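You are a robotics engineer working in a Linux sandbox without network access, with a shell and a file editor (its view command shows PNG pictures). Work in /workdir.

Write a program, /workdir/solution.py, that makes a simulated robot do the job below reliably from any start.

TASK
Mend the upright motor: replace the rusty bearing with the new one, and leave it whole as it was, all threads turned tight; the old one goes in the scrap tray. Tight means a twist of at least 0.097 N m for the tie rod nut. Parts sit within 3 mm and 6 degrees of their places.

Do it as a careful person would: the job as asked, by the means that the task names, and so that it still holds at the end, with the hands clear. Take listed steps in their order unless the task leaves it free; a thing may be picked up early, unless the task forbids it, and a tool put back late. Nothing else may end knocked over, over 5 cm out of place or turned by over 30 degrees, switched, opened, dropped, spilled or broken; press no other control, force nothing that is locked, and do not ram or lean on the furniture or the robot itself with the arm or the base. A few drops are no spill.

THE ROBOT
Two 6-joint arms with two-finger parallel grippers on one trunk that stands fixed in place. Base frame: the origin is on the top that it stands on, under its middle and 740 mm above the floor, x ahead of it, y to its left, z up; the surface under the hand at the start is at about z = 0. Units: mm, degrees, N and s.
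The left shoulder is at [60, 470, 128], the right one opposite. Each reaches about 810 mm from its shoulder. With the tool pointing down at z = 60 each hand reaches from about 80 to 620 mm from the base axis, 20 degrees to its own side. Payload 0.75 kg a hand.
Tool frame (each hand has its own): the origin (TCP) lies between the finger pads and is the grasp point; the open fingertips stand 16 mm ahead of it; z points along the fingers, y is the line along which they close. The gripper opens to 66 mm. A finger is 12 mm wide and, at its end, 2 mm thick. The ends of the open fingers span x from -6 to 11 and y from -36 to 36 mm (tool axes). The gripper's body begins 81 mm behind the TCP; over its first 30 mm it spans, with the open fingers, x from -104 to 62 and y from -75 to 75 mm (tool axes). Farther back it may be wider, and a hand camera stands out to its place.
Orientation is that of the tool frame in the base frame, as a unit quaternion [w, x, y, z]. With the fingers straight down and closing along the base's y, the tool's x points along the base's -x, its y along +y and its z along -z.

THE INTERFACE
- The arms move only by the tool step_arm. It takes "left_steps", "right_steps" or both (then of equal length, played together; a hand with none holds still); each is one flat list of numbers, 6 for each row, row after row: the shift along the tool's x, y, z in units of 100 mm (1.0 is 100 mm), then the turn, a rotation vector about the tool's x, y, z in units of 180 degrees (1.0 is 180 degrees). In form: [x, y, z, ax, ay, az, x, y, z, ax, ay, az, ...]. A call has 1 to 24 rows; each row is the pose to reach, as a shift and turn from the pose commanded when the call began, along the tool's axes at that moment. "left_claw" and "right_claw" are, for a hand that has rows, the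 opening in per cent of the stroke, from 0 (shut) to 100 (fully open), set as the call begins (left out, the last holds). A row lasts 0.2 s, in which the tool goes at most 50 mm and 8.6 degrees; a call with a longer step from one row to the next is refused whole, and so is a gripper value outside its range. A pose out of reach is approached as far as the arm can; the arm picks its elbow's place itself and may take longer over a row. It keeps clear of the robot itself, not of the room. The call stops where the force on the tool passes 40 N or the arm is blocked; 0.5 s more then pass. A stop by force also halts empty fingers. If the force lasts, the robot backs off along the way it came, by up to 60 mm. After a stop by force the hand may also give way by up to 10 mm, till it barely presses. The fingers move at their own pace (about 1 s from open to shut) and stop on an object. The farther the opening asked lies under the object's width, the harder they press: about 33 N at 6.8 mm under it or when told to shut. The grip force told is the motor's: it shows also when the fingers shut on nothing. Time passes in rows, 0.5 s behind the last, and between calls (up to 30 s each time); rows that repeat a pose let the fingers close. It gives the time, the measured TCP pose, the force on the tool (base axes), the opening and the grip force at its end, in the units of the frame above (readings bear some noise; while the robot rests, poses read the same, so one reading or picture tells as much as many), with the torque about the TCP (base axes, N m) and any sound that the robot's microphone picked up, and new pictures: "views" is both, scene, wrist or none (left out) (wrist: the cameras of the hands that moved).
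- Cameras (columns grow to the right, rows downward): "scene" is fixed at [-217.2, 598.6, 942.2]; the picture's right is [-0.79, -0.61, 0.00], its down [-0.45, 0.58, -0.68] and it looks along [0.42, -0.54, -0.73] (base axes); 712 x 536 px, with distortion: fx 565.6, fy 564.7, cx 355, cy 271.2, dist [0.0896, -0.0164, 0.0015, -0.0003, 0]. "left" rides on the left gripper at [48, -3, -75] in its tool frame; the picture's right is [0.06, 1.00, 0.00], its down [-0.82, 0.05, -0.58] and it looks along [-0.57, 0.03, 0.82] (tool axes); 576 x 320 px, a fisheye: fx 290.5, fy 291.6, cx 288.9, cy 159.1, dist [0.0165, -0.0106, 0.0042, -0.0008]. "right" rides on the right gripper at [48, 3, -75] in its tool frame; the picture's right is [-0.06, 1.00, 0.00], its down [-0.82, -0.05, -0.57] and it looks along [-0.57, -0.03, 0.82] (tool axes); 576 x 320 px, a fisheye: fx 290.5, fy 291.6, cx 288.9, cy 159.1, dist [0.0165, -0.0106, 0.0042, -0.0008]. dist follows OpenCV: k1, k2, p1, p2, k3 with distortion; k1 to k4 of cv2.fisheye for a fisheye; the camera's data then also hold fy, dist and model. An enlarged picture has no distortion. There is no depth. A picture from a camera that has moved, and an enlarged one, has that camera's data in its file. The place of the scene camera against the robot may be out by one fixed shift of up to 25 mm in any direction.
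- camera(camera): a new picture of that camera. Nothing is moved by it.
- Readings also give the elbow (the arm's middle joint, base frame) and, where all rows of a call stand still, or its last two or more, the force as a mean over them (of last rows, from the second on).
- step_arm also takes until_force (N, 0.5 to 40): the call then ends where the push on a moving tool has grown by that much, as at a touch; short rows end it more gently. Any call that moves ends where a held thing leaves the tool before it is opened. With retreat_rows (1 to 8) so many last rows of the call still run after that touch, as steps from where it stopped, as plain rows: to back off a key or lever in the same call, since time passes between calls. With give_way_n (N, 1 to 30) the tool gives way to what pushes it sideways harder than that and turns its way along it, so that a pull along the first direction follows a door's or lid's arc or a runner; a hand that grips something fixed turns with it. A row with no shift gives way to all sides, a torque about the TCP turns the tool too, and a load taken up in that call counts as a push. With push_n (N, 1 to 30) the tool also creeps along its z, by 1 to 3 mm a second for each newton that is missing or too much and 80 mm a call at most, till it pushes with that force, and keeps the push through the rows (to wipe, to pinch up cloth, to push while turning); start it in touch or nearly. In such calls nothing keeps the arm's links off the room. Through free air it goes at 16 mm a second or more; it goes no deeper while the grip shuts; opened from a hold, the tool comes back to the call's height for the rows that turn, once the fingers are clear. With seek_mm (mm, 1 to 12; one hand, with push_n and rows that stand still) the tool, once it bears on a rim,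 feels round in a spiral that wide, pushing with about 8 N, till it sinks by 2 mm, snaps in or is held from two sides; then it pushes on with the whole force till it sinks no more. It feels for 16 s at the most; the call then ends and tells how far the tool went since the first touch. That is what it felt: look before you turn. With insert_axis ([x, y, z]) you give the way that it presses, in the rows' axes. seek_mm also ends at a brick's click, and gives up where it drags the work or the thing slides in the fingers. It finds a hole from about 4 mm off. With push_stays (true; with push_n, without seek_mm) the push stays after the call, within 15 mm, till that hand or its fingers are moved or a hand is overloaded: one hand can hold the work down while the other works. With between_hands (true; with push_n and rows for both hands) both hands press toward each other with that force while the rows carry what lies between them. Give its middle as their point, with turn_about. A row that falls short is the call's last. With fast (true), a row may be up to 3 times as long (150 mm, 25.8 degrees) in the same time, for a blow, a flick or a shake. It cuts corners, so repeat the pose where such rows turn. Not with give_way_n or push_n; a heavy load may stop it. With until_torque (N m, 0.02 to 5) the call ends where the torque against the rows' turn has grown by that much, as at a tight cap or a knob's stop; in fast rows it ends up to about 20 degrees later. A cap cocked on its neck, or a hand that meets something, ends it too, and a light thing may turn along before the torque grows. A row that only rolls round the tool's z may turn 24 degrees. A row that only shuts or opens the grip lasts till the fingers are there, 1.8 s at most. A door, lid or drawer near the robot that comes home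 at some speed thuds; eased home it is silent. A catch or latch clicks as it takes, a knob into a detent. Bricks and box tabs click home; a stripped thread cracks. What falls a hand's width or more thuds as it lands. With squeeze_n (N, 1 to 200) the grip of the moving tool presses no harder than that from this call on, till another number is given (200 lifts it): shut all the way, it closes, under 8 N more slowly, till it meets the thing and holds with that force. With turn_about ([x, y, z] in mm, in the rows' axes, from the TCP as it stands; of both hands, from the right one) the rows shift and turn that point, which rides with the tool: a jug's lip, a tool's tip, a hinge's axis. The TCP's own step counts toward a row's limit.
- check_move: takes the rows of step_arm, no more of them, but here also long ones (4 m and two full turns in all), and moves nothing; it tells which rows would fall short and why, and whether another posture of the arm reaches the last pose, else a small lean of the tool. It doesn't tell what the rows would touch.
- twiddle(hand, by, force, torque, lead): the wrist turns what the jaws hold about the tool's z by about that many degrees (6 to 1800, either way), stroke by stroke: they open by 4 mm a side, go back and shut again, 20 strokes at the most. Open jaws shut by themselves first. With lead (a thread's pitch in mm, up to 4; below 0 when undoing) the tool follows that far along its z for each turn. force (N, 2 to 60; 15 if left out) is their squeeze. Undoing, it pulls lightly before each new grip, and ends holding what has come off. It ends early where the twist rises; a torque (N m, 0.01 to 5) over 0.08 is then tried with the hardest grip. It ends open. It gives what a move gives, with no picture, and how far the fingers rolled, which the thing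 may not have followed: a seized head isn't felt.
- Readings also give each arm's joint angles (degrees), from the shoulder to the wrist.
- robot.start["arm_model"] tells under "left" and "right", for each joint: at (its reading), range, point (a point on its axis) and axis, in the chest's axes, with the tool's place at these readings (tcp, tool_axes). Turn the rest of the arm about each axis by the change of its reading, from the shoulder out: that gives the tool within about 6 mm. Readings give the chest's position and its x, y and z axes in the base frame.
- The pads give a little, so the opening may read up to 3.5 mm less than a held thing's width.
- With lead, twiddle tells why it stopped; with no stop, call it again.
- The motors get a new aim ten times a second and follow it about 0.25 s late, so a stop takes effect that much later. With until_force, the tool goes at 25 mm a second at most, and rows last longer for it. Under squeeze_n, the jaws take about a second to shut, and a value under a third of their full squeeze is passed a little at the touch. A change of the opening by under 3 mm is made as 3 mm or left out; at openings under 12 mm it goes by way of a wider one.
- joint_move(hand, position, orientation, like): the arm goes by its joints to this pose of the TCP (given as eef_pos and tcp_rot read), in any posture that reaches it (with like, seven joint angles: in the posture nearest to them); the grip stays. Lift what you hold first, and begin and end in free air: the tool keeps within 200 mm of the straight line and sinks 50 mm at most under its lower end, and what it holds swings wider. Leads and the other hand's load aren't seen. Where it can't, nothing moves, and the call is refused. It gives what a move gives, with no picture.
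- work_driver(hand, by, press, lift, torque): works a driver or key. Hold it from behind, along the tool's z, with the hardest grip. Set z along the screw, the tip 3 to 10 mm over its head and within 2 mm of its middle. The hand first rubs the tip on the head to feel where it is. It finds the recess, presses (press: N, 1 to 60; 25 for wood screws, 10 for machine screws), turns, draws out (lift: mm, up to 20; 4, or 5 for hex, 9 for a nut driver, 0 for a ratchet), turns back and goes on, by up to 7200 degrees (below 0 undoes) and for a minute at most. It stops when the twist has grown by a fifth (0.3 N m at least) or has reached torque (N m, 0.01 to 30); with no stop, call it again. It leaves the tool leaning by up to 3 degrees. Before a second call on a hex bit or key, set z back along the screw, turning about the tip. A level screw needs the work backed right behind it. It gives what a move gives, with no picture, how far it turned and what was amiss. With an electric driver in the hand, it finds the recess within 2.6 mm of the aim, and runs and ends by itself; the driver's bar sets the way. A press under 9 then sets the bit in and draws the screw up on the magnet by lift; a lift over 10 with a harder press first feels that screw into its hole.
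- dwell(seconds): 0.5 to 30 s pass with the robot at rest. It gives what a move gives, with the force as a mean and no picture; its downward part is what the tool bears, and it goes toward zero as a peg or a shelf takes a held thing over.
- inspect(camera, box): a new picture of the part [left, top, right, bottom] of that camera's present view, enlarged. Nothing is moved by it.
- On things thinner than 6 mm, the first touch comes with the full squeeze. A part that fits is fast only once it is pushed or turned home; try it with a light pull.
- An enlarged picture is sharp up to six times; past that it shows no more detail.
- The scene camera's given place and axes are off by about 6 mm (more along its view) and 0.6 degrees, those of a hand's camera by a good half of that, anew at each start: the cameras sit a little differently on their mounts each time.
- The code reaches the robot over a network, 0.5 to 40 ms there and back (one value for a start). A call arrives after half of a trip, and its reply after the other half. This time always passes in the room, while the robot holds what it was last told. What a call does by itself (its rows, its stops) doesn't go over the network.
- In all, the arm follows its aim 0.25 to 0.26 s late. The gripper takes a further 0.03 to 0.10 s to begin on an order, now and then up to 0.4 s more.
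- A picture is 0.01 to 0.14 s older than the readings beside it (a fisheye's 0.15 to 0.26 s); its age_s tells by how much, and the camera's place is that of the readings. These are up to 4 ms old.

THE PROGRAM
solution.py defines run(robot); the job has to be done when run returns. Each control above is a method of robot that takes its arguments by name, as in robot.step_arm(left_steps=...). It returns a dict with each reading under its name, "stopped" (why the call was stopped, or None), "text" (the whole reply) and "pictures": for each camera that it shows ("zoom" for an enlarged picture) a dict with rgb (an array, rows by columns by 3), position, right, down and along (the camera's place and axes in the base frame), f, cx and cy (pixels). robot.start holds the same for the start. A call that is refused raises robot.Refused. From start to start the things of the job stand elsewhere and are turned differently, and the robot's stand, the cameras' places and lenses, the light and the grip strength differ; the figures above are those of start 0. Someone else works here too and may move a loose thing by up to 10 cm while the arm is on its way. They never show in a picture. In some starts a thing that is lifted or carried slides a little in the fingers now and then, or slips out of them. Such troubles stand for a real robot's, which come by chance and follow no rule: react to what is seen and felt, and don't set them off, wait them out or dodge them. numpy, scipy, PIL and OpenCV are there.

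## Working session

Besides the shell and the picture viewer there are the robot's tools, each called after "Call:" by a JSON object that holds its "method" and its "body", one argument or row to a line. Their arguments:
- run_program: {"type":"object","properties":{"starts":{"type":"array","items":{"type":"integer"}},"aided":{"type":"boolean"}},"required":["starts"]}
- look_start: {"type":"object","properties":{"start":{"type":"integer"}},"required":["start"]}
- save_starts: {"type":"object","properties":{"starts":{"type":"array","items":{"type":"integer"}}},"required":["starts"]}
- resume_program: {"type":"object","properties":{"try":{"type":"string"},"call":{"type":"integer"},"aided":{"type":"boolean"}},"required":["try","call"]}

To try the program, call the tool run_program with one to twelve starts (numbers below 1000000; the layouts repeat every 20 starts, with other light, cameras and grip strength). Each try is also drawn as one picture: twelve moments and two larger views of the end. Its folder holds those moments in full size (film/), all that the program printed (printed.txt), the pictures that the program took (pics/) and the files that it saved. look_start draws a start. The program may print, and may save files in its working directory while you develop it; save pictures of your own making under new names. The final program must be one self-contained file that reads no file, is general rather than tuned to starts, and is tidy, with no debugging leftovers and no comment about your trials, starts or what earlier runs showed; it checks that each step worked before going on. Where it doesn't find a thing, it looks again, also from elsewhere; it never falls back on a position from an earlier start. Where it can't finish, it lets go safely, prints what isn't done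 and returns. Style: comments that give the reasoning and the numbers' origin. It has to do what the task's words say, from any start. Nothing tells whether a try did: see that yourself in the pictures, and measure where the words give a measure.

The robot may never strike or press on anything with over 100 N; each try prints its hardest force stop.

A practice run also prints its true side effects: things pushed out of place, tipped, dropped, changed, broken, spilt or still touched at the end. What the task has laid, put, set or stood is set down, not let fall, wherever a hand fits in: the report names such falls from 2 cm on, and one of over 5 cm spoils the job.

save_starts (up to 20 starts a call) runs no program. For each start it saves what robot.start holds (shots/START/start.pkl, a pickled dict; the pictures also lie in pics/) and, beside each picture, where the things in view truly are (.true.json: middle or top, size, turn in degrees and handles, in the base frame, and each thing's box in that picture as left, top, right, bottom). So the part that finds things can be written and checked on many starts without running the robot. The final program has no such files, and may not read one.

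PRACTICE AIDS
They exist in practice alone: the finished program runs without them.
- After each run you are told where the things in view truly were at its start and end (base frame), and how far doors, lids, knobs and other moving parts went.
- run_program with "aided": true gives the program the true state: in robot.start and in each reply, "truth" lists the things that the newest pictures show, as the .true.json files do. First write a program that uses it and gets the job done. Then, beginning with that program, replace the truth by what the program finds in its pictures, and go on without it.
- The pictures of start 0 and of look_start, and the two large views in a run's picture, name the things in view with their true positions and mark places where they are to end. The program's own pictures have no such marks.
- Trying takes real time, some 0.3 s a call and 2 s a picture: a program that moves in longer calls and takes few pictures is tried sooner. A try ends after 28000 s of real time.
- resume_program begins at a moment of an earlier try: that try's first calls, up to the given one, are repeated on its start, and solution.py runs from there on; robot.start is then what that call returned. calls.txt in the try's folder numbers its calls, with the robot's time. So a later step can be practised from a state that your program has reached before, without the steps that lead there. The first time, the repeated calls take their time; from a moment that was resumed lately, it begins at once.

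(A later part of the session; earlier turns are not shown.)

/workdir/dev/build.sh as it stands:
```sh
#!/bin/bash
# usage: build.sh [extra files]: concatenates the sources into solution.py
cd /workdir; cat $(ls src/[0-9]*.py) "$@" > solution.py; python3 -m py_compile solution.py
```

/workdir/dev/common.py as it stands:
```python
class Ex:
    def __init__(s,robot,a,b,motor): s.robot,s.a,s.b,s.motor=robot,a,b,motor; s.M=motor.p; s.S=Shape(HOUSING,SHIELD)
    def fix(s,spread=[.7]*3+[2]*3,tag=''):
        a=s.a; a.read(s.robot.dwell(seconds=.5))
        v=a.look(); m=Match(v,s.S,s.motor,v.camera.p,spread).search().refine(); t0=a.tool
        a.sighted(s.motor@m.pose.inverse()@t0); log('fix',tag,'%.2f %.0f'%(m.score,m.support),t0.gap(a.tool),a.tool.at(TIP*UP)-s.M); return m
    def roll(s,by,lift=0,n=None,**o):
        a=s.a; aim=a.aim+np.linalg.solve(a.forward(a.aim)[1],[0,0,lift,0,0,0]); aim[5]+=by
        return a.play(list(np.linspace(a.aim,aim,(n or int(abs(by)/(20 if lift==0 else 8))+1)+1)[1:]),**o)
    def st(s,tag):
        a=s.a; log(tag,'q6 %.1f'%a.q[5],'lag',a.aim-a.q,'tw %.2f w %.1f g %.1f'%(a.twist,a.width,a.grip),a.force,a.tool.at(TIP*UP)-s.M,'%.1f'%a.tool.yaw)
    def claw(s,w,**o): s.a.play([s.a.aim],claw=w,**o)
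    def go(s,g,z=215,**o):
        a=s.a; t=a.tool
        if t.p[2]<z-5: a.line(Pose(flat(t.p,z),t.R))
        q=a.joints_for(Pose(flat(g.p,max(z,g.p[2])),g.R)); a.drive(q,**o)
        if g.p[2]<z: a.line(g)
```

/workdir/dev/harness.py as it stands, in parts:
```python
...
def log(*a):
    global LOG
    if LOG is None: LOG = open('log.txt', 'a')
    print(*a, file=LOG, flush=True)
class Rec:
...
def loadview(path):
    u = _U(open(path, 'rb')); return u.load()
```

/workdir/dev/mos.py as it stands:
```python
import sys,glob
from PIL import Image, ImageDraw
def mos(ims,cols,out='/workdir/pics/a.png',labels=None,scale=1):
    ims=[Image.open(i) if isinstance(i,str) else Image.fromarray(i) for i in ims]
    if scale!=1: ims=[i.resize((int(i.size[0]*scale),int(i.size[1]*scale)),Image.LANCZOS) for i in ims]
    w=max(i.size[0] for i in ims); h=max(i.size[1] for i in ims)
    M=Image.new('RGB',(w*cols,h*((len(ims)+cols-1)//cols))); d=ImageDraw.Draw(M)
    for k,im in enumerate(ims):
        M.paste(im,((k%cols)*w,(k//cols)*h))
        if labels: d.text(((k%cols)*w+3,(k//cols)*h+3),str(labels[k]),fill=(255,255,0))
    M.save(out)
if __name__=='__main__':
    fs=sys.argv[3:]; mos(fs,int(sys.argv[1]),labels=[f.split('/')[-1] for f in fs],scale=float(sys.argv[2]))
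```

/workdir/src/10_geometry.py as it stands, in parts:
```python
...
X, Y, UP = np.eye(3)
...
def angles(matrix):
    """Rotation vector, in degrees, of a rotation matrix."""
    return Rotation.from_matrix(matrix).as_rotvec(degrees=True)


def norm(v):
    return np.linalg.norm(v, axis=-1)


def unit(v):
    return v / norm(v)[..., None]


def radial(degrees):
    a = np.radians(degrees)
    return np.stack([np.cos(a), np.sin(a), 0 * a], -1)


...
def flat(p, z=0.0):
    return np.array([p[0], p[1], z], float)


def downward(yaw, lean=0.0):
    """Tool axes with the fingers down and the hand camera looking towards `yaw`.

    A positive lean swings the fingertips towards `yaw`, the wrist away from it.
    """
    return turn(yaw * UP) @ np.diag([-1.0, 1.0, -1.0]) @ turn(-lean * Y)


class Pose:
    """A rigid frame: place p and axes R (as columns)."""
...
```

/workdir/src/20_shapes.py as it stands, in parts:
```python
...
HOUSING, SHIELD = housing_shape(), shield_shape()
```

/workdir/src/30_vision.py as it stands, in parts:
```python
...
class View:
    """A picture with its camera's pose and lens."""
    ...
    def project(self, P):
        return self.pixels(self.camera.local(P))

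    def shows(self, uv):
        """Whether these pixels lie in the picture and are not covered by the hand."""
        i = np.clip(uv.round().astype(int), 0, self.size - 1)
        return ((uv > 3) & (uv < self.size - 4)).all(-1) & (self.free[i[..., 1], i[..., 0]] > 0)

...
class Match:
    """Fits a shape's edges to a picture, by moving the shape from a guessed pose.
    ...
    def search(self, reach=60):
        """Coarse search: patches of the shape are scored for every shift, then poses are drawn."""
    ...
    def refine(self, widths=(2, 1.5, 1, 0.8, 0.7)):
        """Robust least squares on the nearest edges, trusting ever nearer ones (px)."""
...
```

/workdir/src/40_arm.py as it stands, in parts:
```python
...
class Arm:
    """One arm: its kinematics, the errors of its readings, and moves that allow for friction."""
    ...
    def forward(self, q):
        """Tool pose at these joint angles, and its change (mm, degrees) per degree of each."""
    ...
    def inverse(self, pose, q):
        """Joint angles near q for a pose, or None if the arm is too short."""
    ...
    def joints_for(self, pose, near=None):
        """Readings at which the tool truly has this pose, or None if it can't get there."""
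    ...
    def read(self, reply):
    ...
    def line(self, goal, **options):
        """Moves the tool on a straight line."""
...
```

```bash
cd /workdir; cat runs/015_start0/log.txt | grep -v "tray\|leaflet" | sed 's/lag \[[^]]*\]//' | cut -c1-260; python3 dev/mos.py 4 0.75 runs/015_start0/{01,02,03,04,05,09,15,17}*.jpg
```

```text
RESUMED /workdir/runs/014_start0/ck_535.3.pkl open
fix  0.38 45 [-0.16 -0.07  0.25 -0.06 -0.28  0.04] [  0.13  -0.7  159.85]
fix  0.44 44 [ 0.12  0.44 -0.06 -0.03  0.01 -0.02] [  0.88   0.3  139.13]
shut q6 -21.5  tw -0.02 w 33.9 g 32.5 [ 1.28 -2.37  0.57] [  0.23  -0.28 138.02] 90.0
CHECKPOINT bearing call 508 t 548.0
lift q6 -21.5  tw 0.02 w 33.9 g 33.4 [ 0.6  0.4 -8.8] [  0.23  -0.28 138.12] 90.0
   TRUE rusty bearing [200.0, 100.0, 141.0] [35.0, 35.0, 11.0] yaw -90.0 tilt 0
lift q6 -21.5  tw 0.03 w 33.9 g 32.4 [ 0.   0.8 -6.6] [  0.14   0.24 140.41] 89.9
   TRUE rusty bearing [200.0, 100.0, 143.0] [35.0, 35.0, 11.0] yaw -90.0 tilt 0
lift q6 -21.5  tw 0.01 w 33.9 g 33.0 [ 0.3 -0.6 -4.7] [  0.41  -0.   144.82] 89.9
   TRUE rusty bearing [200.0, 100.0, 148.0] [35.0, 35.0, 11.0] yaw -90.0 tilt 0
lift q6 -21.5  tw -0.01 w 33.9 g 33.8 [ 0.4 -0.1 -5.6] [  0.28   0.21 148.02] 89.9
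   TRUE rusty bearing [200.0, 100.0, 151.0] [35.0, 35.0, 11.0] yaw -90.0 tilt 0
lift q6 -21.5  tw 0.05 w 33.9 g 33.1 [ 0.6  0.7 -5.2] [ -0.48   1.79 150.53] 89.9
   TRUE rusty bearing [199.0, 102.0, 153.0] [35.0, 35.0, 11.0] yaw -90.0 tilt 1
lift q6 -21.5  tw 0.01 w 33.9 g 33.0 [ 0.9 -0.1 -4.9] [ -0.48   1.58 154.03] 89.9
   TRUE rusty bearing [199.0, 102.0, 157.0] [35.0, 35.0, 11.0] yaw -90.0 tilt 1
lift q6 -21.5  tw 0.01 w 33.9 g 33.1 [-0.2  1.3 -5.8] [ -0.61   2.2  158.23] 89.9
   TRUE rusty bearing [199.0, 102.0, 161.0] [35.0, 35.0, 11.0] yaw -90.0 tilt 1
lift q6 -21.5  tw -0.00 w 33.9 g 33.2 [-1.   1.4 -4.2] [ -0.29   1.47 162.92] 89.8
   TRUE rusty bearing [199.0, 102.0, 166.0] [35.0, 35.0, 11.0] yaw -90.0 tilt 1
up q6 -21.4  tw 0.10 w 33.9 g 32.8 [ 0.1  0.3 -5.1] [ -0.08  -0.51 181.71] 89.9
   TRUE rusty bearing [200.0, 100.0, 185.0] [35.0, 35.0, 11.0] yaw -90.0 tilt 0
down q6 62.0  tw 0.10 w 33.9 g 33.6 [ 0.3 -3.6  2.2] [-84.66 150.44 102.47] 166.5
fix  0.40 287 [-0.12 -0.35 -0.26 -0.25 -0.17  0.18] [-72.8   93.47 306.94]
fix  0.40 269 [ 0.08  0.15 -0.13  0.   -0.    0.02] [-68.1   85.55 271.63]
fix  0.44 232 [-0.99 -0.27  0.12  0.06 -0.22  0.  ] [-61.98  77.16 271.05]
fix  0.46 323 [-0.24  0.63  0.11 -0.09 -0.13 -0.04] [-56.55 100.27 254.4 ]
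fix  0.53 248 [-0.   -0.81 -0.26  0.05  0.18 -0.05] [-18.09  83.23 246.29]
fix  0.47 343 [ 0.25 -0.41  0.52  0.35  0.21  0.08] [-42.78 113.84 226.32]
   TRUE ribbed end shield [329.0, 229.0, 14.0] [156.0, 112.0, 28.0] yaw -90.0 tilt 0
   TRUE new bearing [27.0, -95.0, 6.0] [35.0, 35.0, 11.0] yaw -101.0 tilt 0
   TRUE tie rod nut [171.0, 268.0, 6.0] [15.0, 13.0, 11.0] yaw -30.0 tilt 0
   TRUE tie rod nut [222.0, 270.0, 6.0] [15.0, 13.0, 11.0] yaw 30.0 tilt 0
   TRUE rusty bearing [114.0, 250.0, 6.0] [35.0, 35.0, 11.0] yaw -13.0 tilt 0
CHECKPOINT bare call 581 t 607.6
```

View /workdir/pics/a.png

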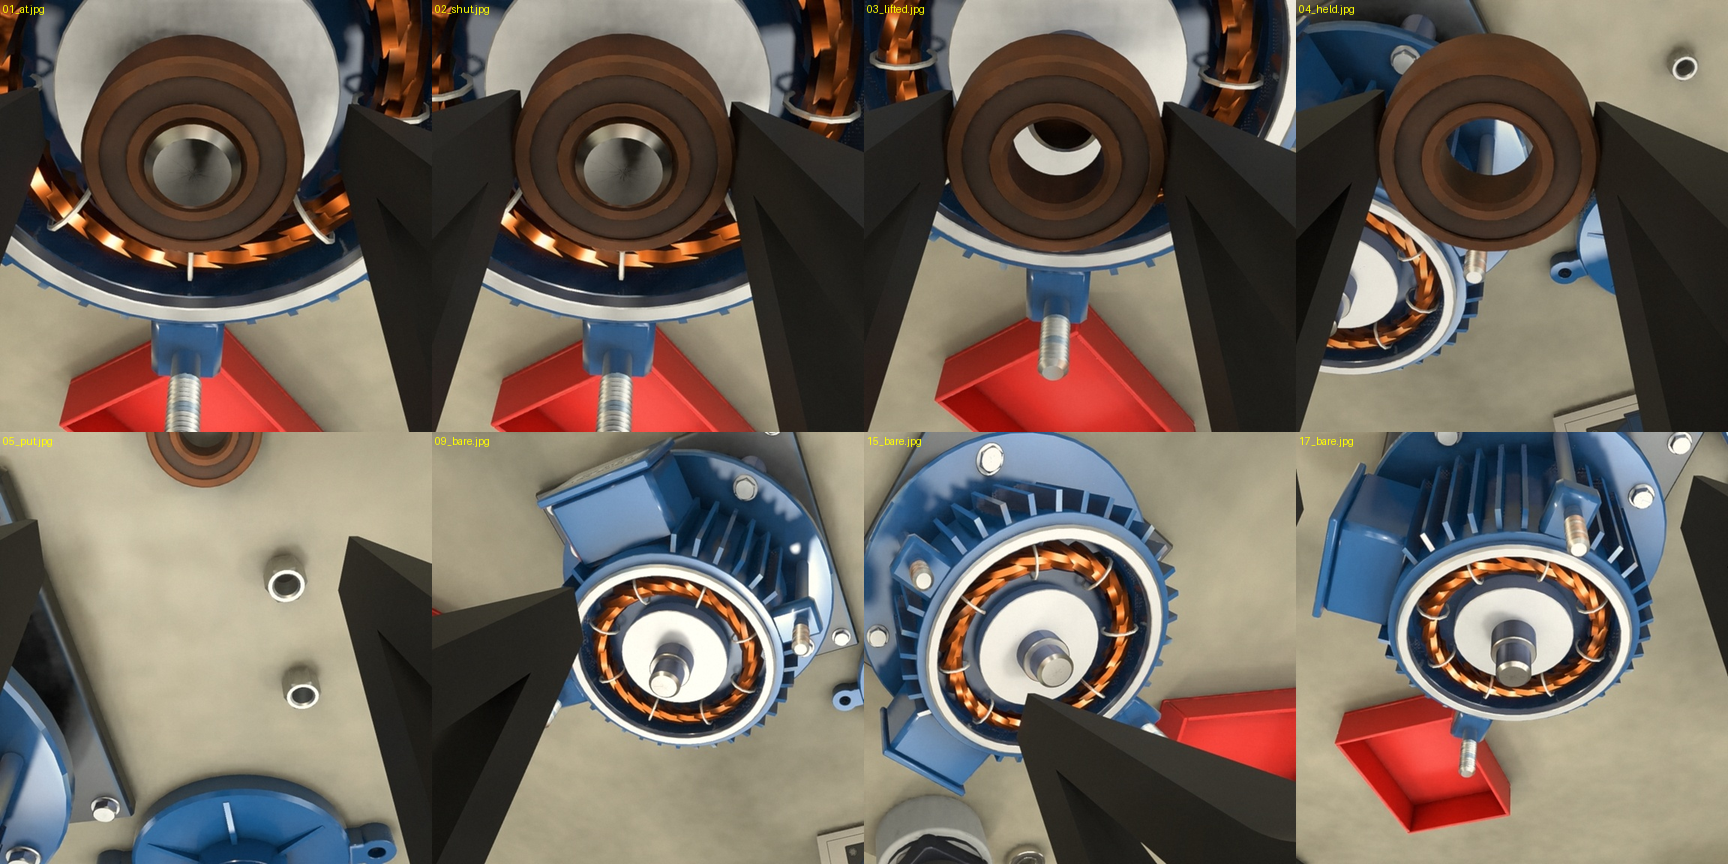

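```bash
cd /workdir; cat > dev/t7.py <<'EOF'
def run(robot):
    robot=Rec(robot); r=robot.r
    a=Arm(robot,'left'); b=Arm(robot,'right'); b.line(Pose((280,-420,260),downward(0)))
    log(a.limits)
    def check(g):
        s=a.forward(a.aim)[0].inverse()@g
        t=r.check_move(left_steps=[float(v) for v in (*s.p/100,*angles(s.R)/180)])
        return t['text'].replace('\n',' / ')
    for z in (215,120,20):
      for rad in (170,200,230,260,290):
        for yaw in (-80,10,100):
            g=Pose(a.base+rad*radial(-79.)+z*UP,downward(yaw)); q=a.joints_for(g)
            log(z,rad,yaw,q,check(g)[:200])
EOF
dev/build.sh dev/harness.py dev/common.py dev/t7.py
```

```text
(no output)
```

Call:
{"method": "run_program", "body": {
  "starts": [0],
  "aided": true
}}

```text
start 0: the program ran to its end; ended at 4 s after 46 calls; force stops 0; side effects: none; picture: runs/016_start0/film.png
truly, at the start (base frame, mm): ribbed end shield middle [200.0, 100.0, 139.0], turned -90.0 degrees; new bearing middle [27.0, -95.0, 6.0], turned -101.0 degrees; tie rod nut middle [200.0, 168.0, 142.0], turned -90.0 degrees; tie rod nut middle [200.0, 32.0, 142.0], turned -90.0 degrees; scrap tray top [213.0, -157.0, 4.0], turned -52.0 degrees; scrap tray middle [213.0, -157.0, 16.0], turned -52.0 degrees; leaflet middle [567.0, 304.0, 133.0], turned -88.0 degrees
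truly, at the end (base frame, mm): ribbed end shield middle [200.0, 100.0, 139.0], turned -90.0 degrees; new bearing middle [27.0, -95.0, 6.0], turned -101.0 degrees; tie rod nut middle [200.0, 168.0, 142.0], turned -90.0 degrees; tie rod nut middle [200.0, 32.0, 142.0], turned -90.0 degrees; scrap tray top [213.0, -157.0, 4.0], turned -52.0 degrees; scrap tray middle [213.0, -157.0, 16.0], turned -52.0 degrees; leaflet middle [567.0, 304.0, 133.0], turned -88.0 degrees
```

```bash
cd /workdir; cat runs/016_start0/log.txt | cut -c1-260
```

```text
[[-175.  175.]
 [-104.   70.]
 [   2.  178.]
 [-175.  175.]
 [-105.  126.]
 [-175.  175.]]
215 170 -80 [ 78.98 -36.32 124.48   0.    91.89  -1.07] left hand would fall short: row 1 (row 1: the arm would meet the robot's body; short by 16.0 mm and 5.0 degrees; no clear posture reaches the last pose from here; it does with the tool turned by [-3.0
215 170 10 [ 78.96 -36.34 124.49   0.05  91.86  88.92] left hand would fall short: row 1 (row 1: the arm would meet the robot's body; short by 21.0 mm and 1.0 degrees; no clear posture reaches the last pose from here; it does with the tool turned by [-12.
215 170 100 None left hand would fall short: row 1 (row 1: the arm would meet the robot's body; short by 17.0 mm and 7.0 degrees; no clear posture reaches the last pose from here; it does with the tool turned by [-12.
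215 200 -80 [ 78.98 -30.28 120.75   0.    89.58  -1.06] left hand would fall short: row 1 (row 1: the arm would meet the robot's body; short by 16.0 mm and 5.0 degrees; no clear posture reaches the last pose from here; it does with the tool turned by [-3.0
215 200 10 [ 78.97 -30.31 120.77   0.05  89.54  88.92] left hand would fall short: row 1 (row 1: the arm would meet the robot's body; short by 20.0 mm and 1.0 degrees; no clear posture reaches the last pose from here; it does with the tool turned by [-12.
215 200 100 None left hand would fall short: row 1 (row 1: the arm would meet the robot's body; short by 17.0 mm and 7.0 degrees; no clear posture reaches the last pose from here; it does with the tool turned by [-12.
215 230 -80 [ 78.98 -24.39 116.53   0.    87.91  -1.06] left hand would fall short: row 1 (row 1: the arm would meet the robot's body; short by 18.0 mm and 6.0 degrees; no clear posture reaches the last pose from here; it does with the tool turned by [-3.0
215 230 10 [ 78.97 -24.41 116.55   0.05  87.87  88.93] left hand would fall short: row 1 (row 1: the arm would meet the robot's body; short by 20.0 mm and 1.0 degrees; no clear posture reaches the last pose from here; it does with the tool turned by [-12.
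215 230 100 None left hand would fall short: row 1 (row 1: the arm would meet the robot's body; short by 17.0 mm and 8.0 degrees; no clear posture reaches the last pose from here; it does with the tool turned by [-12.
215 260 -80 [ 78.99 -18.63 111.82   0.    86.86  -1.06] left hand would fall short: row 1 (row 1: the arm would meet the robot's body; short by 17.0 mm and 7.0 degrees; no clear posture reaches the last pose from here; it does with the tool turned by [-3.0
215 260 10 [ 78.98 -18.65 111.84   0.05  86.82  88.93] left hand would fall short: row 1 (row 1: the arm would meet the robot's body; short by 17.0 mm and 1.0 degrees; no clear posture reaches the last pose from here; it does with the tool turned by [-12.
215 260 100 None left hand would fall short: row 1 (row 1: the arm would meet the robot's body; short by 17.0 mm and 9.0 degrees; no clear posture reaches the last pose from here; it does with the tool turned by [-12.
215 290 -80 [ 78.99 -12.96 106.61   0.    86.4   -1.06] left hand would fall short: row 1 (row 1: the arm would meet the robot's body; short by 17.0 mm and 7.0 degrees; no clear posture reaches the last pose from here; it does with the tool turned by [-3.0
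215 290 10 [ 78.98 -12.98 106.63   0.05  86.36  88.93] left hand would fall short: row 1 (row 1: the arm would meet the robot's body; short by 17.0 mm and 1.0 degrees; no clear posture reaches the last pose from here; it does with the tool turned by [-12.
215 290 100 None left hand would fall short: row 1 (row 1: the arm would meet the robot's body; short by 17.0 mm and 10.0 degrees; no clear posture reaches the last pose from here; it does with the tool turned by [-12
120 170 -80 [ 78.98 -33.43 141.19   0.    72.29  -1.07] left hand would fall short: row 1 (row 1: the arm would meet the robot's body; short by 18.0 mm and 5.0 degrees; no clear posture reaches the last pose from here; it does with the tool turned by [-3.0
120 170 10 [ 78.96 -33.45 141.21   0.05  72.25  88.9 ] left hand would fall short: row 1 (row 1: the arm would meet the robot's body; short by 22.0 mm and 1.0 degrees; no clear posture reaches the last pose from here; it does with the tool turned by [-12.
120 170 100 None left hand would fall short: row 1 (row 1: the arm would meet the robot's body; short by 18.0 mm and 6.0 degrees; no clear posture reaches the last pose from here; it does with the tool turned by [-12.
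120 200 -80 [ 78.98 -26.7  136.8    0.    69.95  -1.07] left hand would fall short: row 1 (row 1: the arm would meet the robot's body; short by 19.0 mm and 5.0 degrees; no clear posture reaches the last pose from here; it does with the tool turned by [-3.0
120 200 10 [ 78.97 -26.72 136.82   0.05  69.91  88.91] left hand would fall short: row 1 (row 1: the arm would meet the robot's body; short by 24.0 mm and 1.0 degrees; no clear posture reaches the last pose from here; it does with the tool turned by [-12.
120 200 100 None left hand would fall short: row 1 (row 1: the arm would meet the robot's body; short by 20.0 mm and 7.0 degrees; no clear posture reaches the last pose from here; it does with the tool turned by [-12.
120 230 -80 [ 78.98 -20.42 131.99   0.    68.48  -1.06] left hand would fall short: row 1 (row 1: the arm would meet the robot's body; short by 20.0 mm and 6.0 degrees; no clear posture reaches the last pose from here; it does with the tool turned by [-3.0
120 230 10 [ 78.97 -20.44 132.01   0.05  68.44  88.91] left hand would fall short: row 1 (row 1: the arm would meet the robot's body; short by 25.0 mm and 1.0 degrees; no clear posture reaches the last pose from here; it does with the tool turned by [-12.
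120 230 100 None left hand would fall short: row 1 (row 1: the arm would meet the robot's body; short by 20.0 mm and 8.0 degrees; no clear posture reaches the last pose from here; it does with the tool turned by [-12.
120 260 -80 [ 78.99 -14.5  126.78   0.    67.78  -1.06] left hand would fall short: row 1 (row 1: the arm would meet the robot's body; short by 21.0 mm and 7.0 degrees; no clear posture reaches the last pose from here; it does with the tool turned by [-3.0
120 260 10 [ 78.98 -14.53 126.8    0.05  67.73  88.91] left hand would fall short: row 1 (row 1: the arm would meet the robot's body; short by 25.0 mm and 1.0 degrees; no clear posture reaches the last pose from here; it does with the tool turned by [-12.
120 260 100 None left hand would fall short: row 1 (row 1: the arm would meet the robot's body; short by 22.0 mm and 9.0 degrees; no clear posture reaches the last pose from here; it does with the tool turned by [-12.
120 290 -80 [ 78.99  -8.86 121.19   0.    67.73  -1.06] left hand would fall short: row 1 (row 1: the arm would meet the robot's body; short by 23.0 mm and 7.0 degrees; no clear posture reaches the last pose from here; it does with the tool turned by [-3.0
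120 290 10 [ 78.98  -8.89 121.21   0.05  67.68  88.91] left hand would fall short: row 1 (row 1: the arm would meet the robot's body; short by 25.0 mm and 1.0 degrees; no clear posture reaches the last pose from here; it does with the tool turned by [-12.
120 290 100 None left hand would fall short: row 1 (row 1: the arm would meet the robot's body; short by 22.0 mm and 9.0 degrees; no clear posture reaches the last pose from here; it does with the tool turned by [-12.
20 170 -80 [ 78.98 -19.3  154.04   0.    45.32  -1.07] left hand would fall short: row 1 (row 1: the arm would meet the robot's body; short by 20.0 mm and 4.0 degrees; no clear posture reaches the last pose from here; it does with the tool turned by [-3.0
20 170 10 [ 78.96 -19.33 154.06   0.06  45.28  88.87] left hand would fall short: row 1 (row 1: the arm would meet the robot's body; short by 20.0 mm and 1.0 degrees; no clear posture reaches the last pose from here; it does with the tool turned by [-3.0
20 170 100 None left hand would fall short: row 1 (row 1: the arm would meet the robot's body; short by 20.0 mm and 6.0 degrees; no clear posture reaches the last pose from here; it does with the tool turned by [-3.0
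20 200 -80 [ 78.98 -13.12 148.63   0.    44.54  -1.07] left hand would fall short: row 1 (row 1: the arm would meet the robot's body; short by 22.0 mm and 5.0 degrees; no clear posture reaches the last pose from here; it does with the tool turned by [-3.0
20 200 10 [ 78.97 -13.14 148.65   0.06  44.49  88.88] left hand would fall short: row 1 (row 1: the arm would meet the robot's body; short by 22.0 mm and 1.0 degrees; no clear posture reaches the last pose from here; it does with the tool turned by [-12.
20 200 100 None left hand would fall short: row 1 (row 1: the arm would meet the robot's body; short by 23.0 mm and 7.0 degrees; no clear posture reaches the last pose from here; it does with the tool turned by [-12.
20 230 -80 [ 78.98  -7.58 142.97   0.    44.66  -1.06] left hand would fall short: row 1 (row 1: the arm would meet the robot's body; short by 23.0 mm and 5.0 degrees; no clear posture reaches the last pose from here; it does with the tool turned by [-3.0
20 230 10 [ 78.97  -7.6  142.99   0.06  44.61  88.88] left hand would fall short: row 1 (row 1: the arm would meet the robot's body; short by 29.0 mm and 1.0 degrees; no clear posture reaches the last pose from here; it does with the tool turned by [-12.
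20 230 100 None left hand would fall short: row 1 (row 1: the arm would meet the robot's body; short by 25.0 mm and 7.0 degrees; no clear posture reaches the last pose from here; it does with the tool turned by [-12.
20 260 -80 [ 78.99  -2.48 137.08   0.    45.45  -1.06] left hand would fall short: row 1 (row 1: the arm would meet the robot's body; short by 25.0 mm and 6.0 degrees; no clear posture reaches the last pose from here; it does with the tool turned by [-3.0
20 260 10 [ 78.98  -2.5  137.1    0.06  45.4   88.88] left hand would fall short: row 1 (row 1: the arm would meet the robot's body; short by 31.0 mm and 1.0 degrees; no clear posture reaches the last pose from here; it does with the tool turned by [-12.
20 260 100 None left hand would fall short: row 1 (row 1: the arm would meet the robot's body; short by 27.0 mm and 8.0 degrees; no clear posture reaches the last pose from here; it does with the tool turned by [-12.
20 290 -80 [ 78.99   2.34 130.94   0.    46.77  -1.06] left hand would fall short: row 1 (row 1: the arm would meet the robot's body; short by 27.0 mm and 7.0 degrees; no clear posture reaches the last pose from here; it does with the tool turned by [-3.0
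20 290 10 [ 78.98   2.32 130.97   0.06  46.72  88.89] left hand would fall short: row 1 (row 1: the arm would meet the robot's body; short by 33.0 mm and 1.0 degrees; no clear posture reaches the last pose from here; it does with the tool turned by [-12.
20 290 100 None left hand would fall short: row 1 (row 1: the arm would meet the robot's body; short by 29.0 mm and 9.0 degrees; no clear posture reaches the last pose from here; it does with the tool turned by [-12.
```

```bash
cd /workdir; cat > dev/t7.py <<'EOF'
import re
def run(robot):
    robot=Rec(robot); r=robot.r
    a=Arm(robot,'left'); b=Arm(robot,'right'); b.line(Pose((280,-420,260),downward(0)))
    def check(a,g):
        s=a.forward(a.aim)[0].inverse()@g
        t=r.check_move(**{a.side+'_steps':[float(v) for v in (*s.p/100,*angles(s.R)/180)]})
        return t['text'].replace('\n',' / ')
    log(check(a,Pose(a.base+290*radial(-79.)+215*UP,downward(-79))))
    def table(a,sg):
      for z in (215,20):
        for rad in (200,300,400,500):
          row=[]
          for sw in (30,60,70,73,76,79,85,90,95,100,110):
            g=Pose(a.base+rad*radial(-sg*float(sw))+z*UP,downward(-sg*sw)); t=check(a,g); m=re.search(r'row 1: (.*?); short by ([\d.]+) mm and ([\d.]+)',t)
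            row.append('%s%s/%s'%(m[1].split()[-1][0],m[2][:-2],m[3][:-2]) if m else ('ok' if 'short' not in t else t[:60]))
          log(a.side,z,rad,' '.join('%8s'%x for x in row))
    table(a,1)
    a.line(Pose((280,420,260),downward(0))); b.line(Pose((275,-120,300),downward(0)))
    table(b,-1)
EOF
dev/build.sh dev/harness.py dev/common.py dev/t7.py
```

```text
(no output)
```

Call:
{"method": "run_program", "body": {
  "starts": [0],
  "aided": true
}}

```text
start 0: the program ran to its end; ended at 11 s after 180 calls; force stops 0; side effects: none; picture: runs/017_start0/film.png
truly, at the start (base frame, mm): ribbed end shield middle [200.0, 100.0, 139.0], turned -90.0 degrees; new bearing middle [27.0, -95.0, 6.0], turned -101.0 degrees; tie rod nut middle [200.0, 168.0, 142.0], turned -90.0 degrees; tie rod nut middle [200.0, 32.0, 142.0], turned -90.0 degrees; scrap tray top [213.0, -157.0, 4.0], turned -52.0 degrees; scrap tray middle [213.0, -157.0, 16.0], turned -52.0 degrees; leaflet middle [567.0, 304.0, 133.0], turned -88.0 degrees
truly, at the end (base frame, mm): ribbed end shield middle [200.0, 100.0, 139.0], turned -90.0 degrees; new bearing middle [27.0, -95.0, 6.0], turned -101.0 degrees; tie rod nut middle [200.0, 168.0, 142.0], turned -90.0 degrees; tie rod nut middle [200.0, 32.0, 142.0], turned -90.0 degrees; scrap tray top [213.0, -157.0, 4.0], turned -52.0 degrees; scrap tray middle [213.0, -157.0, 16.0], turned -52.0 degrees; leaflet middle [567.0, 304.0, 133.0], turned -88.0 degrees
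```

```bash
cd /workdir; cat runs/017_start0/log.txt | cut -c1-460
```

```text
left hand would fall short: row 1 (row 1: the arm would meet the robot's body; short by 17.0 mm and 7.0 degrees; no clear posture reaches the last pose from here; it does with the tool turned by [-3.0, 15.0, 0.0] degrees about the base axes)
left 215 200       ok       ok       ok       ok       ok    b16/5   b52/17   b76/26   b99/34  b120/41  b160/55
left 215 300       ok       ok       ok       ok       ok    b18/8   b56/24   b85/35  b113/43  b140/52  b192/65
left 215 400       ok       ok       ok       ok       ok   b20/10   b66/29  b102/41  b137/50  b169/59  b232/72
left 215 500       ok       ok       ok       ok       ok   b30/12   b93/33  b137/46  b176/55  b214/63  b284/77
left 20 200       ok       ok       ok       ok       ok    b22/5   b73/16  b108/25  b136/34  b162/41  b208/55
left 20 300       ok       ok       ok       ok       ok    b28/7   b91/23  b132/34  b166/43  b198/52  b250/65
left 20 400       ok       ok       ok       ok       ok    b35/9  b113/29  b157/41  b196/50  b231/59  b292/72
left 20 500       ok       ok       ok       ok       ok   b46/11  b139/33  b193/46  b236/55  b274/63  b341/77
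right 215 200       ok       ok       ok       ok       ok    b17/5   b50/17   b75/24   b98/32  b120/39  b161/53
right 215 300       ok       ok       ok       ok       ok    b18/7   b56/23   b86/34  b115/42  b142/50  b194/64
right 215 400       ok       ok       ok       ok       ok    b20/9   b66/28  b101/39  b135/49  b169/57  b233/71
right 215 500       ok       ok       ok       ok       ok   b27/11   b89/32  b133/44  b173/54  b213/62  b285/76
right 20 200       ok       ok       ok       ok       ok    b20/4   b70/16  b103/24  b133/32  b158/39  b205/53
right 20 300       ok       ok       ok       ok       ok    b26/6   b89/22  b128/33  b162/42  b193/50  b247/63
right 20 400       ok       ok       ok       ok       ok    b33/8  b108/28  b153/39  b192/49  b227/57  b289/71
right 20 500       ok       ok       ok       ok       ok   b43/10  b134/32  b186/44  b229/54  b268/61  b339/76
```

```bash
cd /workdir; cat > dev/t7.py <<'EOF'
import re
def run(robot):
    robot=Rec(robot); r=robot.r
    a=Arm(robot,'left'); b=Arm(robot,'right'); b.line(Pose((280,-420,260),downward(0)))
    def check(a,*gs):
        rows=[]
        for g in gs:
            s=a.forward(a.aim)[0].inverse()@g; rows+=[float(v) for v in (*s.p/100,*angles(s.R)/180)]
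        t=r.check_move(**{a.side+'_steps':rows})
        return t['text'].replace('\n',' / ')
    for sw in (76.5,77,77.5,78,85,95,110,130,-70,-80,-100):
        log(sw,check(a,Pose(a.base+300*radial(-float(sw))+215*UP,downward(-sw))))
    for q in ([80,0,30,0,60,0],[80,-60,30,0,60,0],[80,40,30,0,60,0],[80,-60,130,0,60,0],[80,0,90,40,60,0],[75,0,90,40,60,0],[75,0,90,-40,60,0]):
        log(q,check(a,a.forward(np.array(q,float))[0]))
    for sw in (80,90,100,120):
        g=Pose(a.base+300*radial(-float(sw))+215*UP,downward(-sw)); x,y,z,w=Rotation.from_matrix(g.R).as_quat()
        try: a.read(robot.joint_move(hand='left',position=list(map(float,g.p)),orientation=[float(v) for v in (w,x,y,z)])); log(sw,a.q)
        except robot.Refused as e: log(sw,'refused',e)
    v=View(robot.camera(camera='scene')['pictures']['scene']); u=v.project(b.base+50*UP)
    r=robot.inspect(camera='scene',box=[int(x) for x in (*(u-110),*(u+110))]); cv2.imwrite('scene.jpg',r['pictures']['zoom']['rgb'][...,::-1])
EOF
dev/build.sh dev/harness.py dev/common.py dev/t7.py
```

```text
(no output)
```

Call:
{"method": "run_program", "body": {
  "starts": [0],
  "aided": true
}}

```text
start 0: the program ran to its end; ended at 4 s after 25 calls; force stops 0; side effects: none; picture: runs/018_start0/film.png
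truly, at the start (base frame, mm): ribbed end shield middle [200.0, 100.0, 139.0], turned -90.0 degrees; new bearing middle [27.0, -95.0, 6.0], turned -101.0 degrees; tie rod nut middle [200.0, 168.0, 142.0], turned -90.0 degrees; tie rod nut middle [200.0, 32.0, 142.0], turned -90.0 degrees; scrap tray top [213.0, -157.0, 4.0], turned -52.0 degrees; scrap tray middle [213.0, -157.0, 16.0], turned -52.0 degrees; leaflet middle [567.0, 304.0, 133.0], turned -88.0 degrees
truly, at the end (base frame, mm): ribbed end shield middle [200.0, 100.0, 139.0], turned -90.0 degrees; new bearing middle [27.0, -95.0, 6.0], turned -101.0 degrees; tie rod nut middle [200.0, 168.0, 142.0], turned -90.0 degrees; tie rod nut middle [200.0, 32.0, 142.0], turned -90.0 degrees; scrap tray top [213.0, -157.0, 4.0], turned -52.0 degrees; scrap tray middle [213.0, -157.0, 16.0], turned -52.0 degrees; leaflet middle [567.0, 304.0, 133.0], turned -88.0 degrees
```

```bash
cd /workdir; cat runs/018_start0/log.txt | cut -c1-460
```

```text
76.5 every row is in reach
77 every row is in reach
77.5 left hand would fall short: row 1 (row 1: the arm would meet the robot's body; short by 6.0 mm and 3.0 degrees; no clear posture reaches the last pose from here; it does with the tool turned by [-3.0, 15.0, 0.0] degrees about the base axes)
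78 left hand would fall short: row 1 (row 1: the arm would meet the robot's body; short by 11.0 mm and 5.0 degrees; no clear posture reaches the last pose from here; it does with the tool turned by [-3.0, 15.0, 0.0] degrees about the base axes)
85 left hand would fall short: row 1 (row 1: the arm would meet the robot's body; short by 56.0 mm and 24.0 degrees; no clear posture reaches the last pose from here; it does with the tool turned by [-1.0, 15.0, 0.0] degrees about the base axes)
95 left hand would fall short: row 1 (row 1: the arm would meet the robot's body; short by 113.0 mm and 43.0 degrees; no clear posture reaches the last pose from here; it does with the tool turned by [3.0, 30.0, -1.0] degrees about the base axes)
110 left hand would fall short: row 1 (row 1: the arm would meet the robot's body; short by 192.0 mm and 65.0 degrees; no clear posture reaches the last pose from here)
130 left hand would fall short: row 1 (row 1: the arm would meet the robot's body; short by 286.0 mm and 88.0 degrees; no clear posture reaches the last pose from here)
-70 left hand would fall short: row 1 (row 1: the arm would meet the robot's body; short by 49.0 mm and 5.0 degrees; no clear posture reaches the last pose from here; it does with the tool turned by [-6.0, 14.0, 0.0] degrees about the base axes)
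-80 left hand would fall short: row 1 (row 1: the arm would meet the robot's body; short by 130.0 mm and 15.0 degrees; no clear posture reaches the last pose from here; it does with the tool turned by [5.0, 30.0, -1.0] degrees about the base axes)
-100 left hand would fall short: row 1 (row 1: the arm would meet the robot's body; short by 241.0 mm and 35.0 degrees; no clear posture reaches the last pose from here)
[80, 0, 30, 0, 60, 0] left hand would fall short: row 1 (row 1: the arm would meet the robot's body; short by 230.0 mm and 65.0 degrees; no clear posture reaches the last pose from here; it does with the tool turned by [-21.0, -4.0, -21.0] degrees about the base axes)
[80, -60, 30, 0, 60, 0] left hand would fall short: row 1 (row 1: the arm would meet the robot's body; short by 554.0 mm and 108.0 degrees; no clear posture reaches the last pose from here; it does with the tool turned by [-24.0, 15.0, 10.0] degrees about the base axes)
[80, 40, 30, 0, 60, 0] left hand would fall short: row 1 (row 1: the arm would meet the robot's body; short by 142.0 mm and 40.0 degrees; no clear posture reaches the last pose from here; it does with the tool turned by [-23.0, 9.0, -17.0] degrees about the base axes)
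[80, -60, 130, 0, 60, 0] left hand would fall short: row 1 (row 1: the arm would meet the robot's body; short by 43.0 mm and 18.0 degrees; no clear posture reaches the last pose from here; it does with the tool turned by [-2.0, 9.0, -12.0] degrees about the base axes)
[80, 0, 90, 40, 60, 0] left hand would fall short: row 1 (row 1: the arm would meet the robot's body; short by 50.0 mm and 16.0 degrees; no clear posture reaches the last pose from here; it does with the tool turned by [-7.0, 12.0, -6.0] degrees about the base axes)
[75, 0, 90, 40, 60, 0] every row is in reach
[75, 0, 90, -40, 60, 0] every row is in reach
80 refused it found no way there; nothing moved
90 refused it found no way there; nothing moved
100 refused it found no way there; nothing moved
120 refused it found no way there; nothing moved
```

View /workdir/runs/018_start0/scene.jpg

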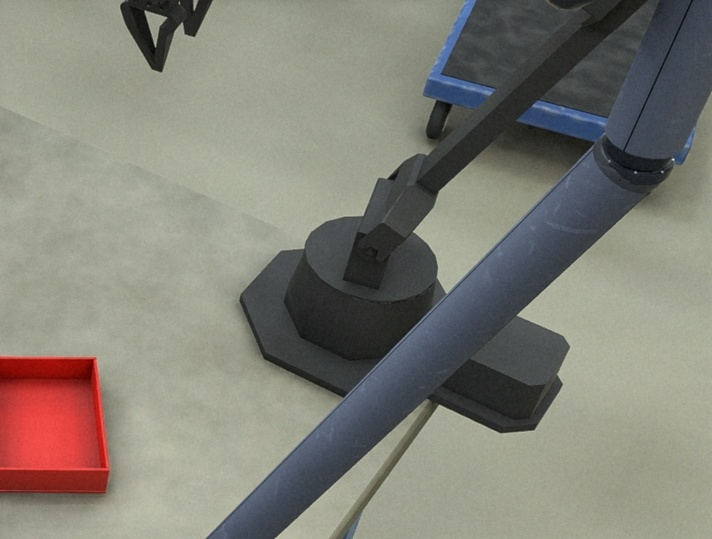

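```bash
cd /workdir; cat > dev/t7.py <<'EOF'
import re
def run(robot):
    robot=Rec(robot); r=robot.r
    a=Arm(robot,'left'); b=Arm(robot,'right')
    def check(a,*gs):
        rows=[]
        for g in gs:
            s=a.forward(a.aim)[0].inverse()@g; rows+=[float(v) for v in (*s.p/100,*angles(s.R)/180)]
        t=r.check_move(**{a.side+'_steps':rows})
        return t['text'].replace('\n',' / ')
    def lim(a,q,lo,hi):
        for i in range(7):
            m=(lo+hi)/2
            if 'every' in check(a,a.forward(np.array([m,*q],float))[0]): lo=m
            else: hi=m
        return round(lo,1)
    for a,b,sg in ((a,b,1),(b,a,-1)):
        b.line(Pose((280,-420*sg,260),downward(0))); a.line(Pose((280,120*sg,260),downward(0)))
        print(a.side,a.base,[lim(a,q,60,100) for q in ([0,100,0,80,0],[40,50,0,90,0],[-30,140,0,70,0])],lim(a,[0,100,0,80,0],0,-100))
EOF
dev/build.sh dev/harness.py dev/common.py dev/t7.py
```

```text
(no output)
```

Call:
{"method": "run_program", "body": {
  "starts": [0,2,3,17],
  "aided": true
}}

```text
start 0: the program ran to its end; ended at 11 s after 60 calls; force stops 0; side effects: none; picture: runs/019_start0/film.png
truly, at the start (base frame, mm): ribbed end shield middle [200.0, 100.0, 139.0], turned -90.0 degrees; new bearing middle [27.0, -95.0, 6.0], turned -101.0 degrees; tie rod nut middle [200.0, 168.0, 142.0], turned -90.0 degrees; tie rod nut middle [200.0, 32.0, 142.0], turned -90.0 degrees; scrap tray top [213.0, -157.0, 4.0], turned -52.0 degrees; scrap tray middle [213.0, -157.0, 16.0], turned -52.0 degrees; leaflet middle [567.0, 304.0, 133.0], turned -88.0 degrees
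truly, at the end (base frame, mm): ribbed end shield middle [200.0, 100.0, 139.0], turned -90.0 degrees; new bearing middle [27.0, -95.0, 6.0], turned -101.0 degrees; tie rod nut middle [200.0, 168.0, 142.0], turned -90.0 degrees; tie rod nut middle [200.0, 32.0, 142.0], turned -90.0 degrees; scrap tray top [213.0, -157.0, 4.0], turned -52.0 degrees; scrap tray middle [213.0, -157.0, 16.0], turned -52.0 degrees; leaflet middle [567.0, 304.0, 133.0], turned -88.0 degrees
left [ 60. 470.   0.] [76.9, 76.9, 77.2] -64.8
right [  60. -470.    0.] [76.9, 76.9, 77.2] -64.8

start 2: the program ran to its end; ended at 11 s after 60 calls; force stops 0; side effects: none; picture: runs/019_start2/film.png
truly, at the start (base frame, mm): ribbed end shield middle [200.0, 100.0, 139.0], turned -90.0 degrees; new bearing middle [82.0, 72.0, 6.0], turned 79.0 degrees; tie rod nut middle [200.0, 168.0, 142.0], turned -90.0 degrees; tie rod nut middle [200.0, 32.0, 142.0], turned -90.0 degrees; scrap tray top [251.0, -85.0, 4.0], turned -165.0 degrees; leaflet middle [510.0, 430.0, 133.0], turned -90.0 degrees
truly, at the end (base frame, mm): ribbed end shield middle [200.0, 100.0, 139.0], turned -90.0 degrees; new bearing middle [82.0, 72.0, 6.0], turned 79.0 degrees; tie rod nut middle [200.0, 168.0, 142.0], turned -90.0 degrees; tie rod nut middle [200.0, 32.0, 142.0], turned -90.0 degrees; scrap tray top [251.0, -85.0, 4.0], turned -165.0 degrees; scrap tray middle [251.0, -85.0, 16.0], turned -165.0 degrees; leaflet middle [510.0, 430.0, 133.0], turned -90.0 degrees
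left [ 60.  470.1   0. ] [76.9, 76.9, 77.2] -65.6
right [  60.  -469.9    0. ] [76.9, 76.9, 77.2] -65.6

start 3: the program ran to its end; ended at 11 s after 60 calls; force stops 0; side effects: none; picture: runs/019_start3/film.png
truly, at the start (base frame, mm): ribbed end shield middle [150.0, 50.0, 139.0], turned -90.0 degrees; new bearing middle [132.0, -89.0, 6.0], turned -54.0 degrees; tie rod nut middle [150.0, 118.0, 142.0], turned -90.0 degrees; tie rod nut middle [150.0, -18.0, 142.0], turned -90.0 degrees; scrap tray top [200.0, -250.0, 4.0], turned -90.0 degrees; scrap tray middle [200.0, -250.0, 16.0], turned -90.0 degrees; leaflet middle [481.0, 256.0, 133.0], turned -93.0 degrees
truly, at the end (base frame, mm): ribbed end shield middle [150.0, 50.0, 139.0], turned -90.0 degrees; new bearing middle [132.0, -89.0, 6.0], turned -54.0 degrees; tie rod nut middle [150.0, 118.0, 142.0], turned -90.0 degrees; tie rod nut middle [150.0, -18.0, 142.0], turned -90.0 degrees; scrap tray top [200.0, -250.0, 4.0], turned -90.0 degrees; scrap tray middle [200.0, -250.0, 16.0], turned -90.0 degrees; leaflet middle [481.0, 256.0, 133.0], turned -93.0 degrees
left [ 59.9 469.9   0. ] [76.9, 76.9, 76.9] -64.8
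right [  59.9 -470.1    0. ] [76.9, 76.9, 77.2] -64.8

start 17: the program ran to its end; ended at 13 s after 60 calls; force stops 0; side effects: none; picture: runs/019_start17/film.png
truly, at the start (base frame, mm): ribbed end shield middle [150.0, 100.0, 139.0], turned -90.0 degrees; new bearing middle [112.0, -71.0, 6.0], turned 71.0 degrees; tie rod nut middle [150.0, 168.0, 142.0], turned -90.0 degrees; tie rod nut middle [150.0, 32.0, 142.0], turned -90.0 degrees; scrap tray top [200.0, -200.0, 4.0], turned -90.0 degrees; scrap tray middle [200.0, -200.0, 16.0], turned -90.0 degrees; leaflet middle [447.0, 373.0, 133.0], turned -85.0 degrees
truly, at the end (base frame, mm): ribbed end shield middle [150.0, 100.0, 139.0], turned -90.0 degrees; new bearing middle [112.0, -71.0, 6.0], turned 71.0 degrees; tie rod nut middle [150.0, 168.0, 142.0], turned -90.0 degrees; tie rod nut middle [150.0, 32.0, 142.0], turned -90.0 degrees; scrap tray top [200.0, -200.0, 4.0], turned -90.0 degrees; leaflet middle [447.0, 373.0, 133.0], turned -85.0 degrees; scrap tray middle [200.0, -200.0, 16.0], turned -90.0 degrees
left [ 60.2 470.    0. ] [76.9, 76.9, 77.2] -65.6
right [  60.2 -470.     0. ] [77.2, 76.9, 77.2] -64.8
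```

```bash
cd /workdir; cat > dev/lib.py <<'EOF'
import glob as _g, sys
sys.path.insert(0,'/workdir/dev')
for _f in sorted(_g.glob('/workdir/src/[0-9]*.py'))+['/workdir/dev/harness.py']: exec(compile(open(_f).read(),_f,'exec'))
from mos import mos
def over(m,k=1.5):
    v=m.view; im=cv2.resize(v.rgb,None,fx=k,fy=k,interpolation=cv2.INTER_CUBIC)
    for p,w in zip(getattr(m,'uv',[]),getattr(m,'w',[])): cv2.circle(im,tuple(int(x) for x in ((p+.5)*k-.5)*16),14,(0,255,0) if w>.1 else (255,0,0),-1,16,4)
    return im
def hough(views,rs,zs,at=(0,0),n=120,hide=None):
    H=np.zeros((len(zs),len(rs))); e=radial(np.arange(n)*360/n)
    for v in views:
        gx,gy=(cv2.Sobel(v.image,cv2.CV_32F,*k,scale=.25) for k in((1,0),(0,1)))
        for i,z in enumerate(zs):
            P=flat(at,z)+rs[:,None,None]*e; u=v.project(P).astype(np.float32); t=unit(v.project(P+.05*np.cross(UP,e))-u)
            g=norm(cv2.remap(gx,u[...,0],u[...,1],1)*-t[...,1:]+cv2.remap(gy,u[...,0],u[...,1],1)*t[...,:1]); ok=v.shows(u)
            H[i]+=(g/(g+25)*ok).sum(1)/np.maximum(ok.sum(1),n/3)
    return H/len(views)
def peaks(H,rs,zs,k=14):
    from scipy.ndimage import maximum_filter
    I=np.argwhere((H==maximum_filter(H,(15,7)))); I=sorted(I,key=lambda i:-H[tuple(i)])[:k]
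    return sorted([(round(float(rs[j]),2),round(float(zs[i]),2),round(float(H[i,j]),2)) for i,j in I])
EOF
cat > /tmp/a.py <<'EOF'
exec(open('/workdir/dev/lib.py').read())
import glob
M=Pose((200,100,0))
for run,ids in (('014_start0',range(6,16,2)),('015_start0',range(6,18,2))):
    V=[]
    for i in ids:
        v=loadview(glob.glob(f'/workdir/runs/{run}/{i:02d}_*.view')[0])[0]; z=loadview(glob.glob(f'/workdir/runs/{run}/{i+1:02d}_*.view')[0])[0]
        m=Match(z,HOUSING,M,v.camera.p,[.3]*3+[1]*3).refine((3,2,1.5,1,1)); print(round(m.score,2),round(m.support),m.moved)
        z.camera=m.pose.inverse()@z.camera; V.append(z)
    pickle.dump([ (v.__dict__|{'camera':(v.camera.p,v.camera.R)}) for v in V],open(f'/tmp/V{run[:3]}.pkl','wb'))
    rs=np.arange(3,58,.1); zs=np.arange(100,152,.2); H=hough(V,rs,zs); print(peaks(H,rs,zs,20))
    cv2.imwrite(f'/tmp/h{run[:3]}.png',cv2.resize((H[::-1]/H.max()*255).astype(np.uint8),None,fx=2,fy=2))
EOF
python3 /tmp/a.py; python3 dev/mos.py 1 1 /tmp/h014.png /tmp/h015.png
```

```text
0.52 107 [-0.04 -0.06  0.02  0.11  0.53  0.1 ]
0.31 25 [ 0.03 -0.03  0.    0.31  0.15 -0.1 ]
0.39 28 [ 0.02  0.03  0.01  0.36 -0.45 -0.08]
0.31 23 [ 0.15  0.01  0.1   0.1  -0.21  0.67]
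0.37 22 [-0.05 -0.04 -0.03 -0.03 -0.22  0.19]
[(6.1, 148.0, 0.77), (7.6, 146.2, 0.66), (8.5, 146.0, 0.66), (10.4, 145.8, 0.55), (14.8, 145.8, 0.59), (17.6, 145.2, 0.66), (17.7, 136.4, 0.48), (26.8, 122.2, 0.66), (34.1, 107.8, 0.42), (35.2, 122.6, 0.55), (37.9, 125.0, 0.5), (38.9, 123.4, 0.45), (40.6, 121.2, 0.42), (47.1, 128.6, 0.81), (47.3, 124.2, 0.46), (50.0, 124.8, 0.42), (50.8, 129.2, 0.75), (52.1, 127.4, 0.68), (55.9, 124.8, 0.61), (56.6, 121.4, 0.46)]
0.63 455 [ 0.11 -0.2   0.15 -0.3  -0.52 -0.5 ]
0.61 376 [ 0.05 -0.16  0.16 -0.09 -0.29 -0.44]
0.64 409 [-0.08 -0.37  0.16 -1.47 -0.32 -0.05]
0.66 359 [ 0.06 -0.37  0.19 -1.17 -0.62  0.02]
0.66 345 [-0.17 -0.09  0.03 -0.42 -0.01 -0.19]
0.68 325 [ 0.1  -0.13  0.06  0.07 -0.91  0.  ]
[(6.0, 147.8, 0.72), (7.6, 146.4, 0.77), (9.4, 133.4, 0.57), (10.2, 134.6, 0.64), (10.3, 123.8, 0.63), (26.9, 122.6, 0.86), (35.1, 122.8, 0.72), (36.9, 126.6, 0.59), (38.1, 124.4, 0.68), (40.5, 121.6, 0.61), (46.2, 125.6, 0.65), (47.0, 128.6, 0.89), (48.1, 132.8, 0.57), (49.3, 121.2, 0.55), (50.2, 120.0, 0.55), (50.6, 124.0, 0.57), (50.8, 129.0, 0.81), (51.3, 121.4, 0.55), (51.9, 127.4, 0.75), (55.8, 124.8, 0.71)]
```

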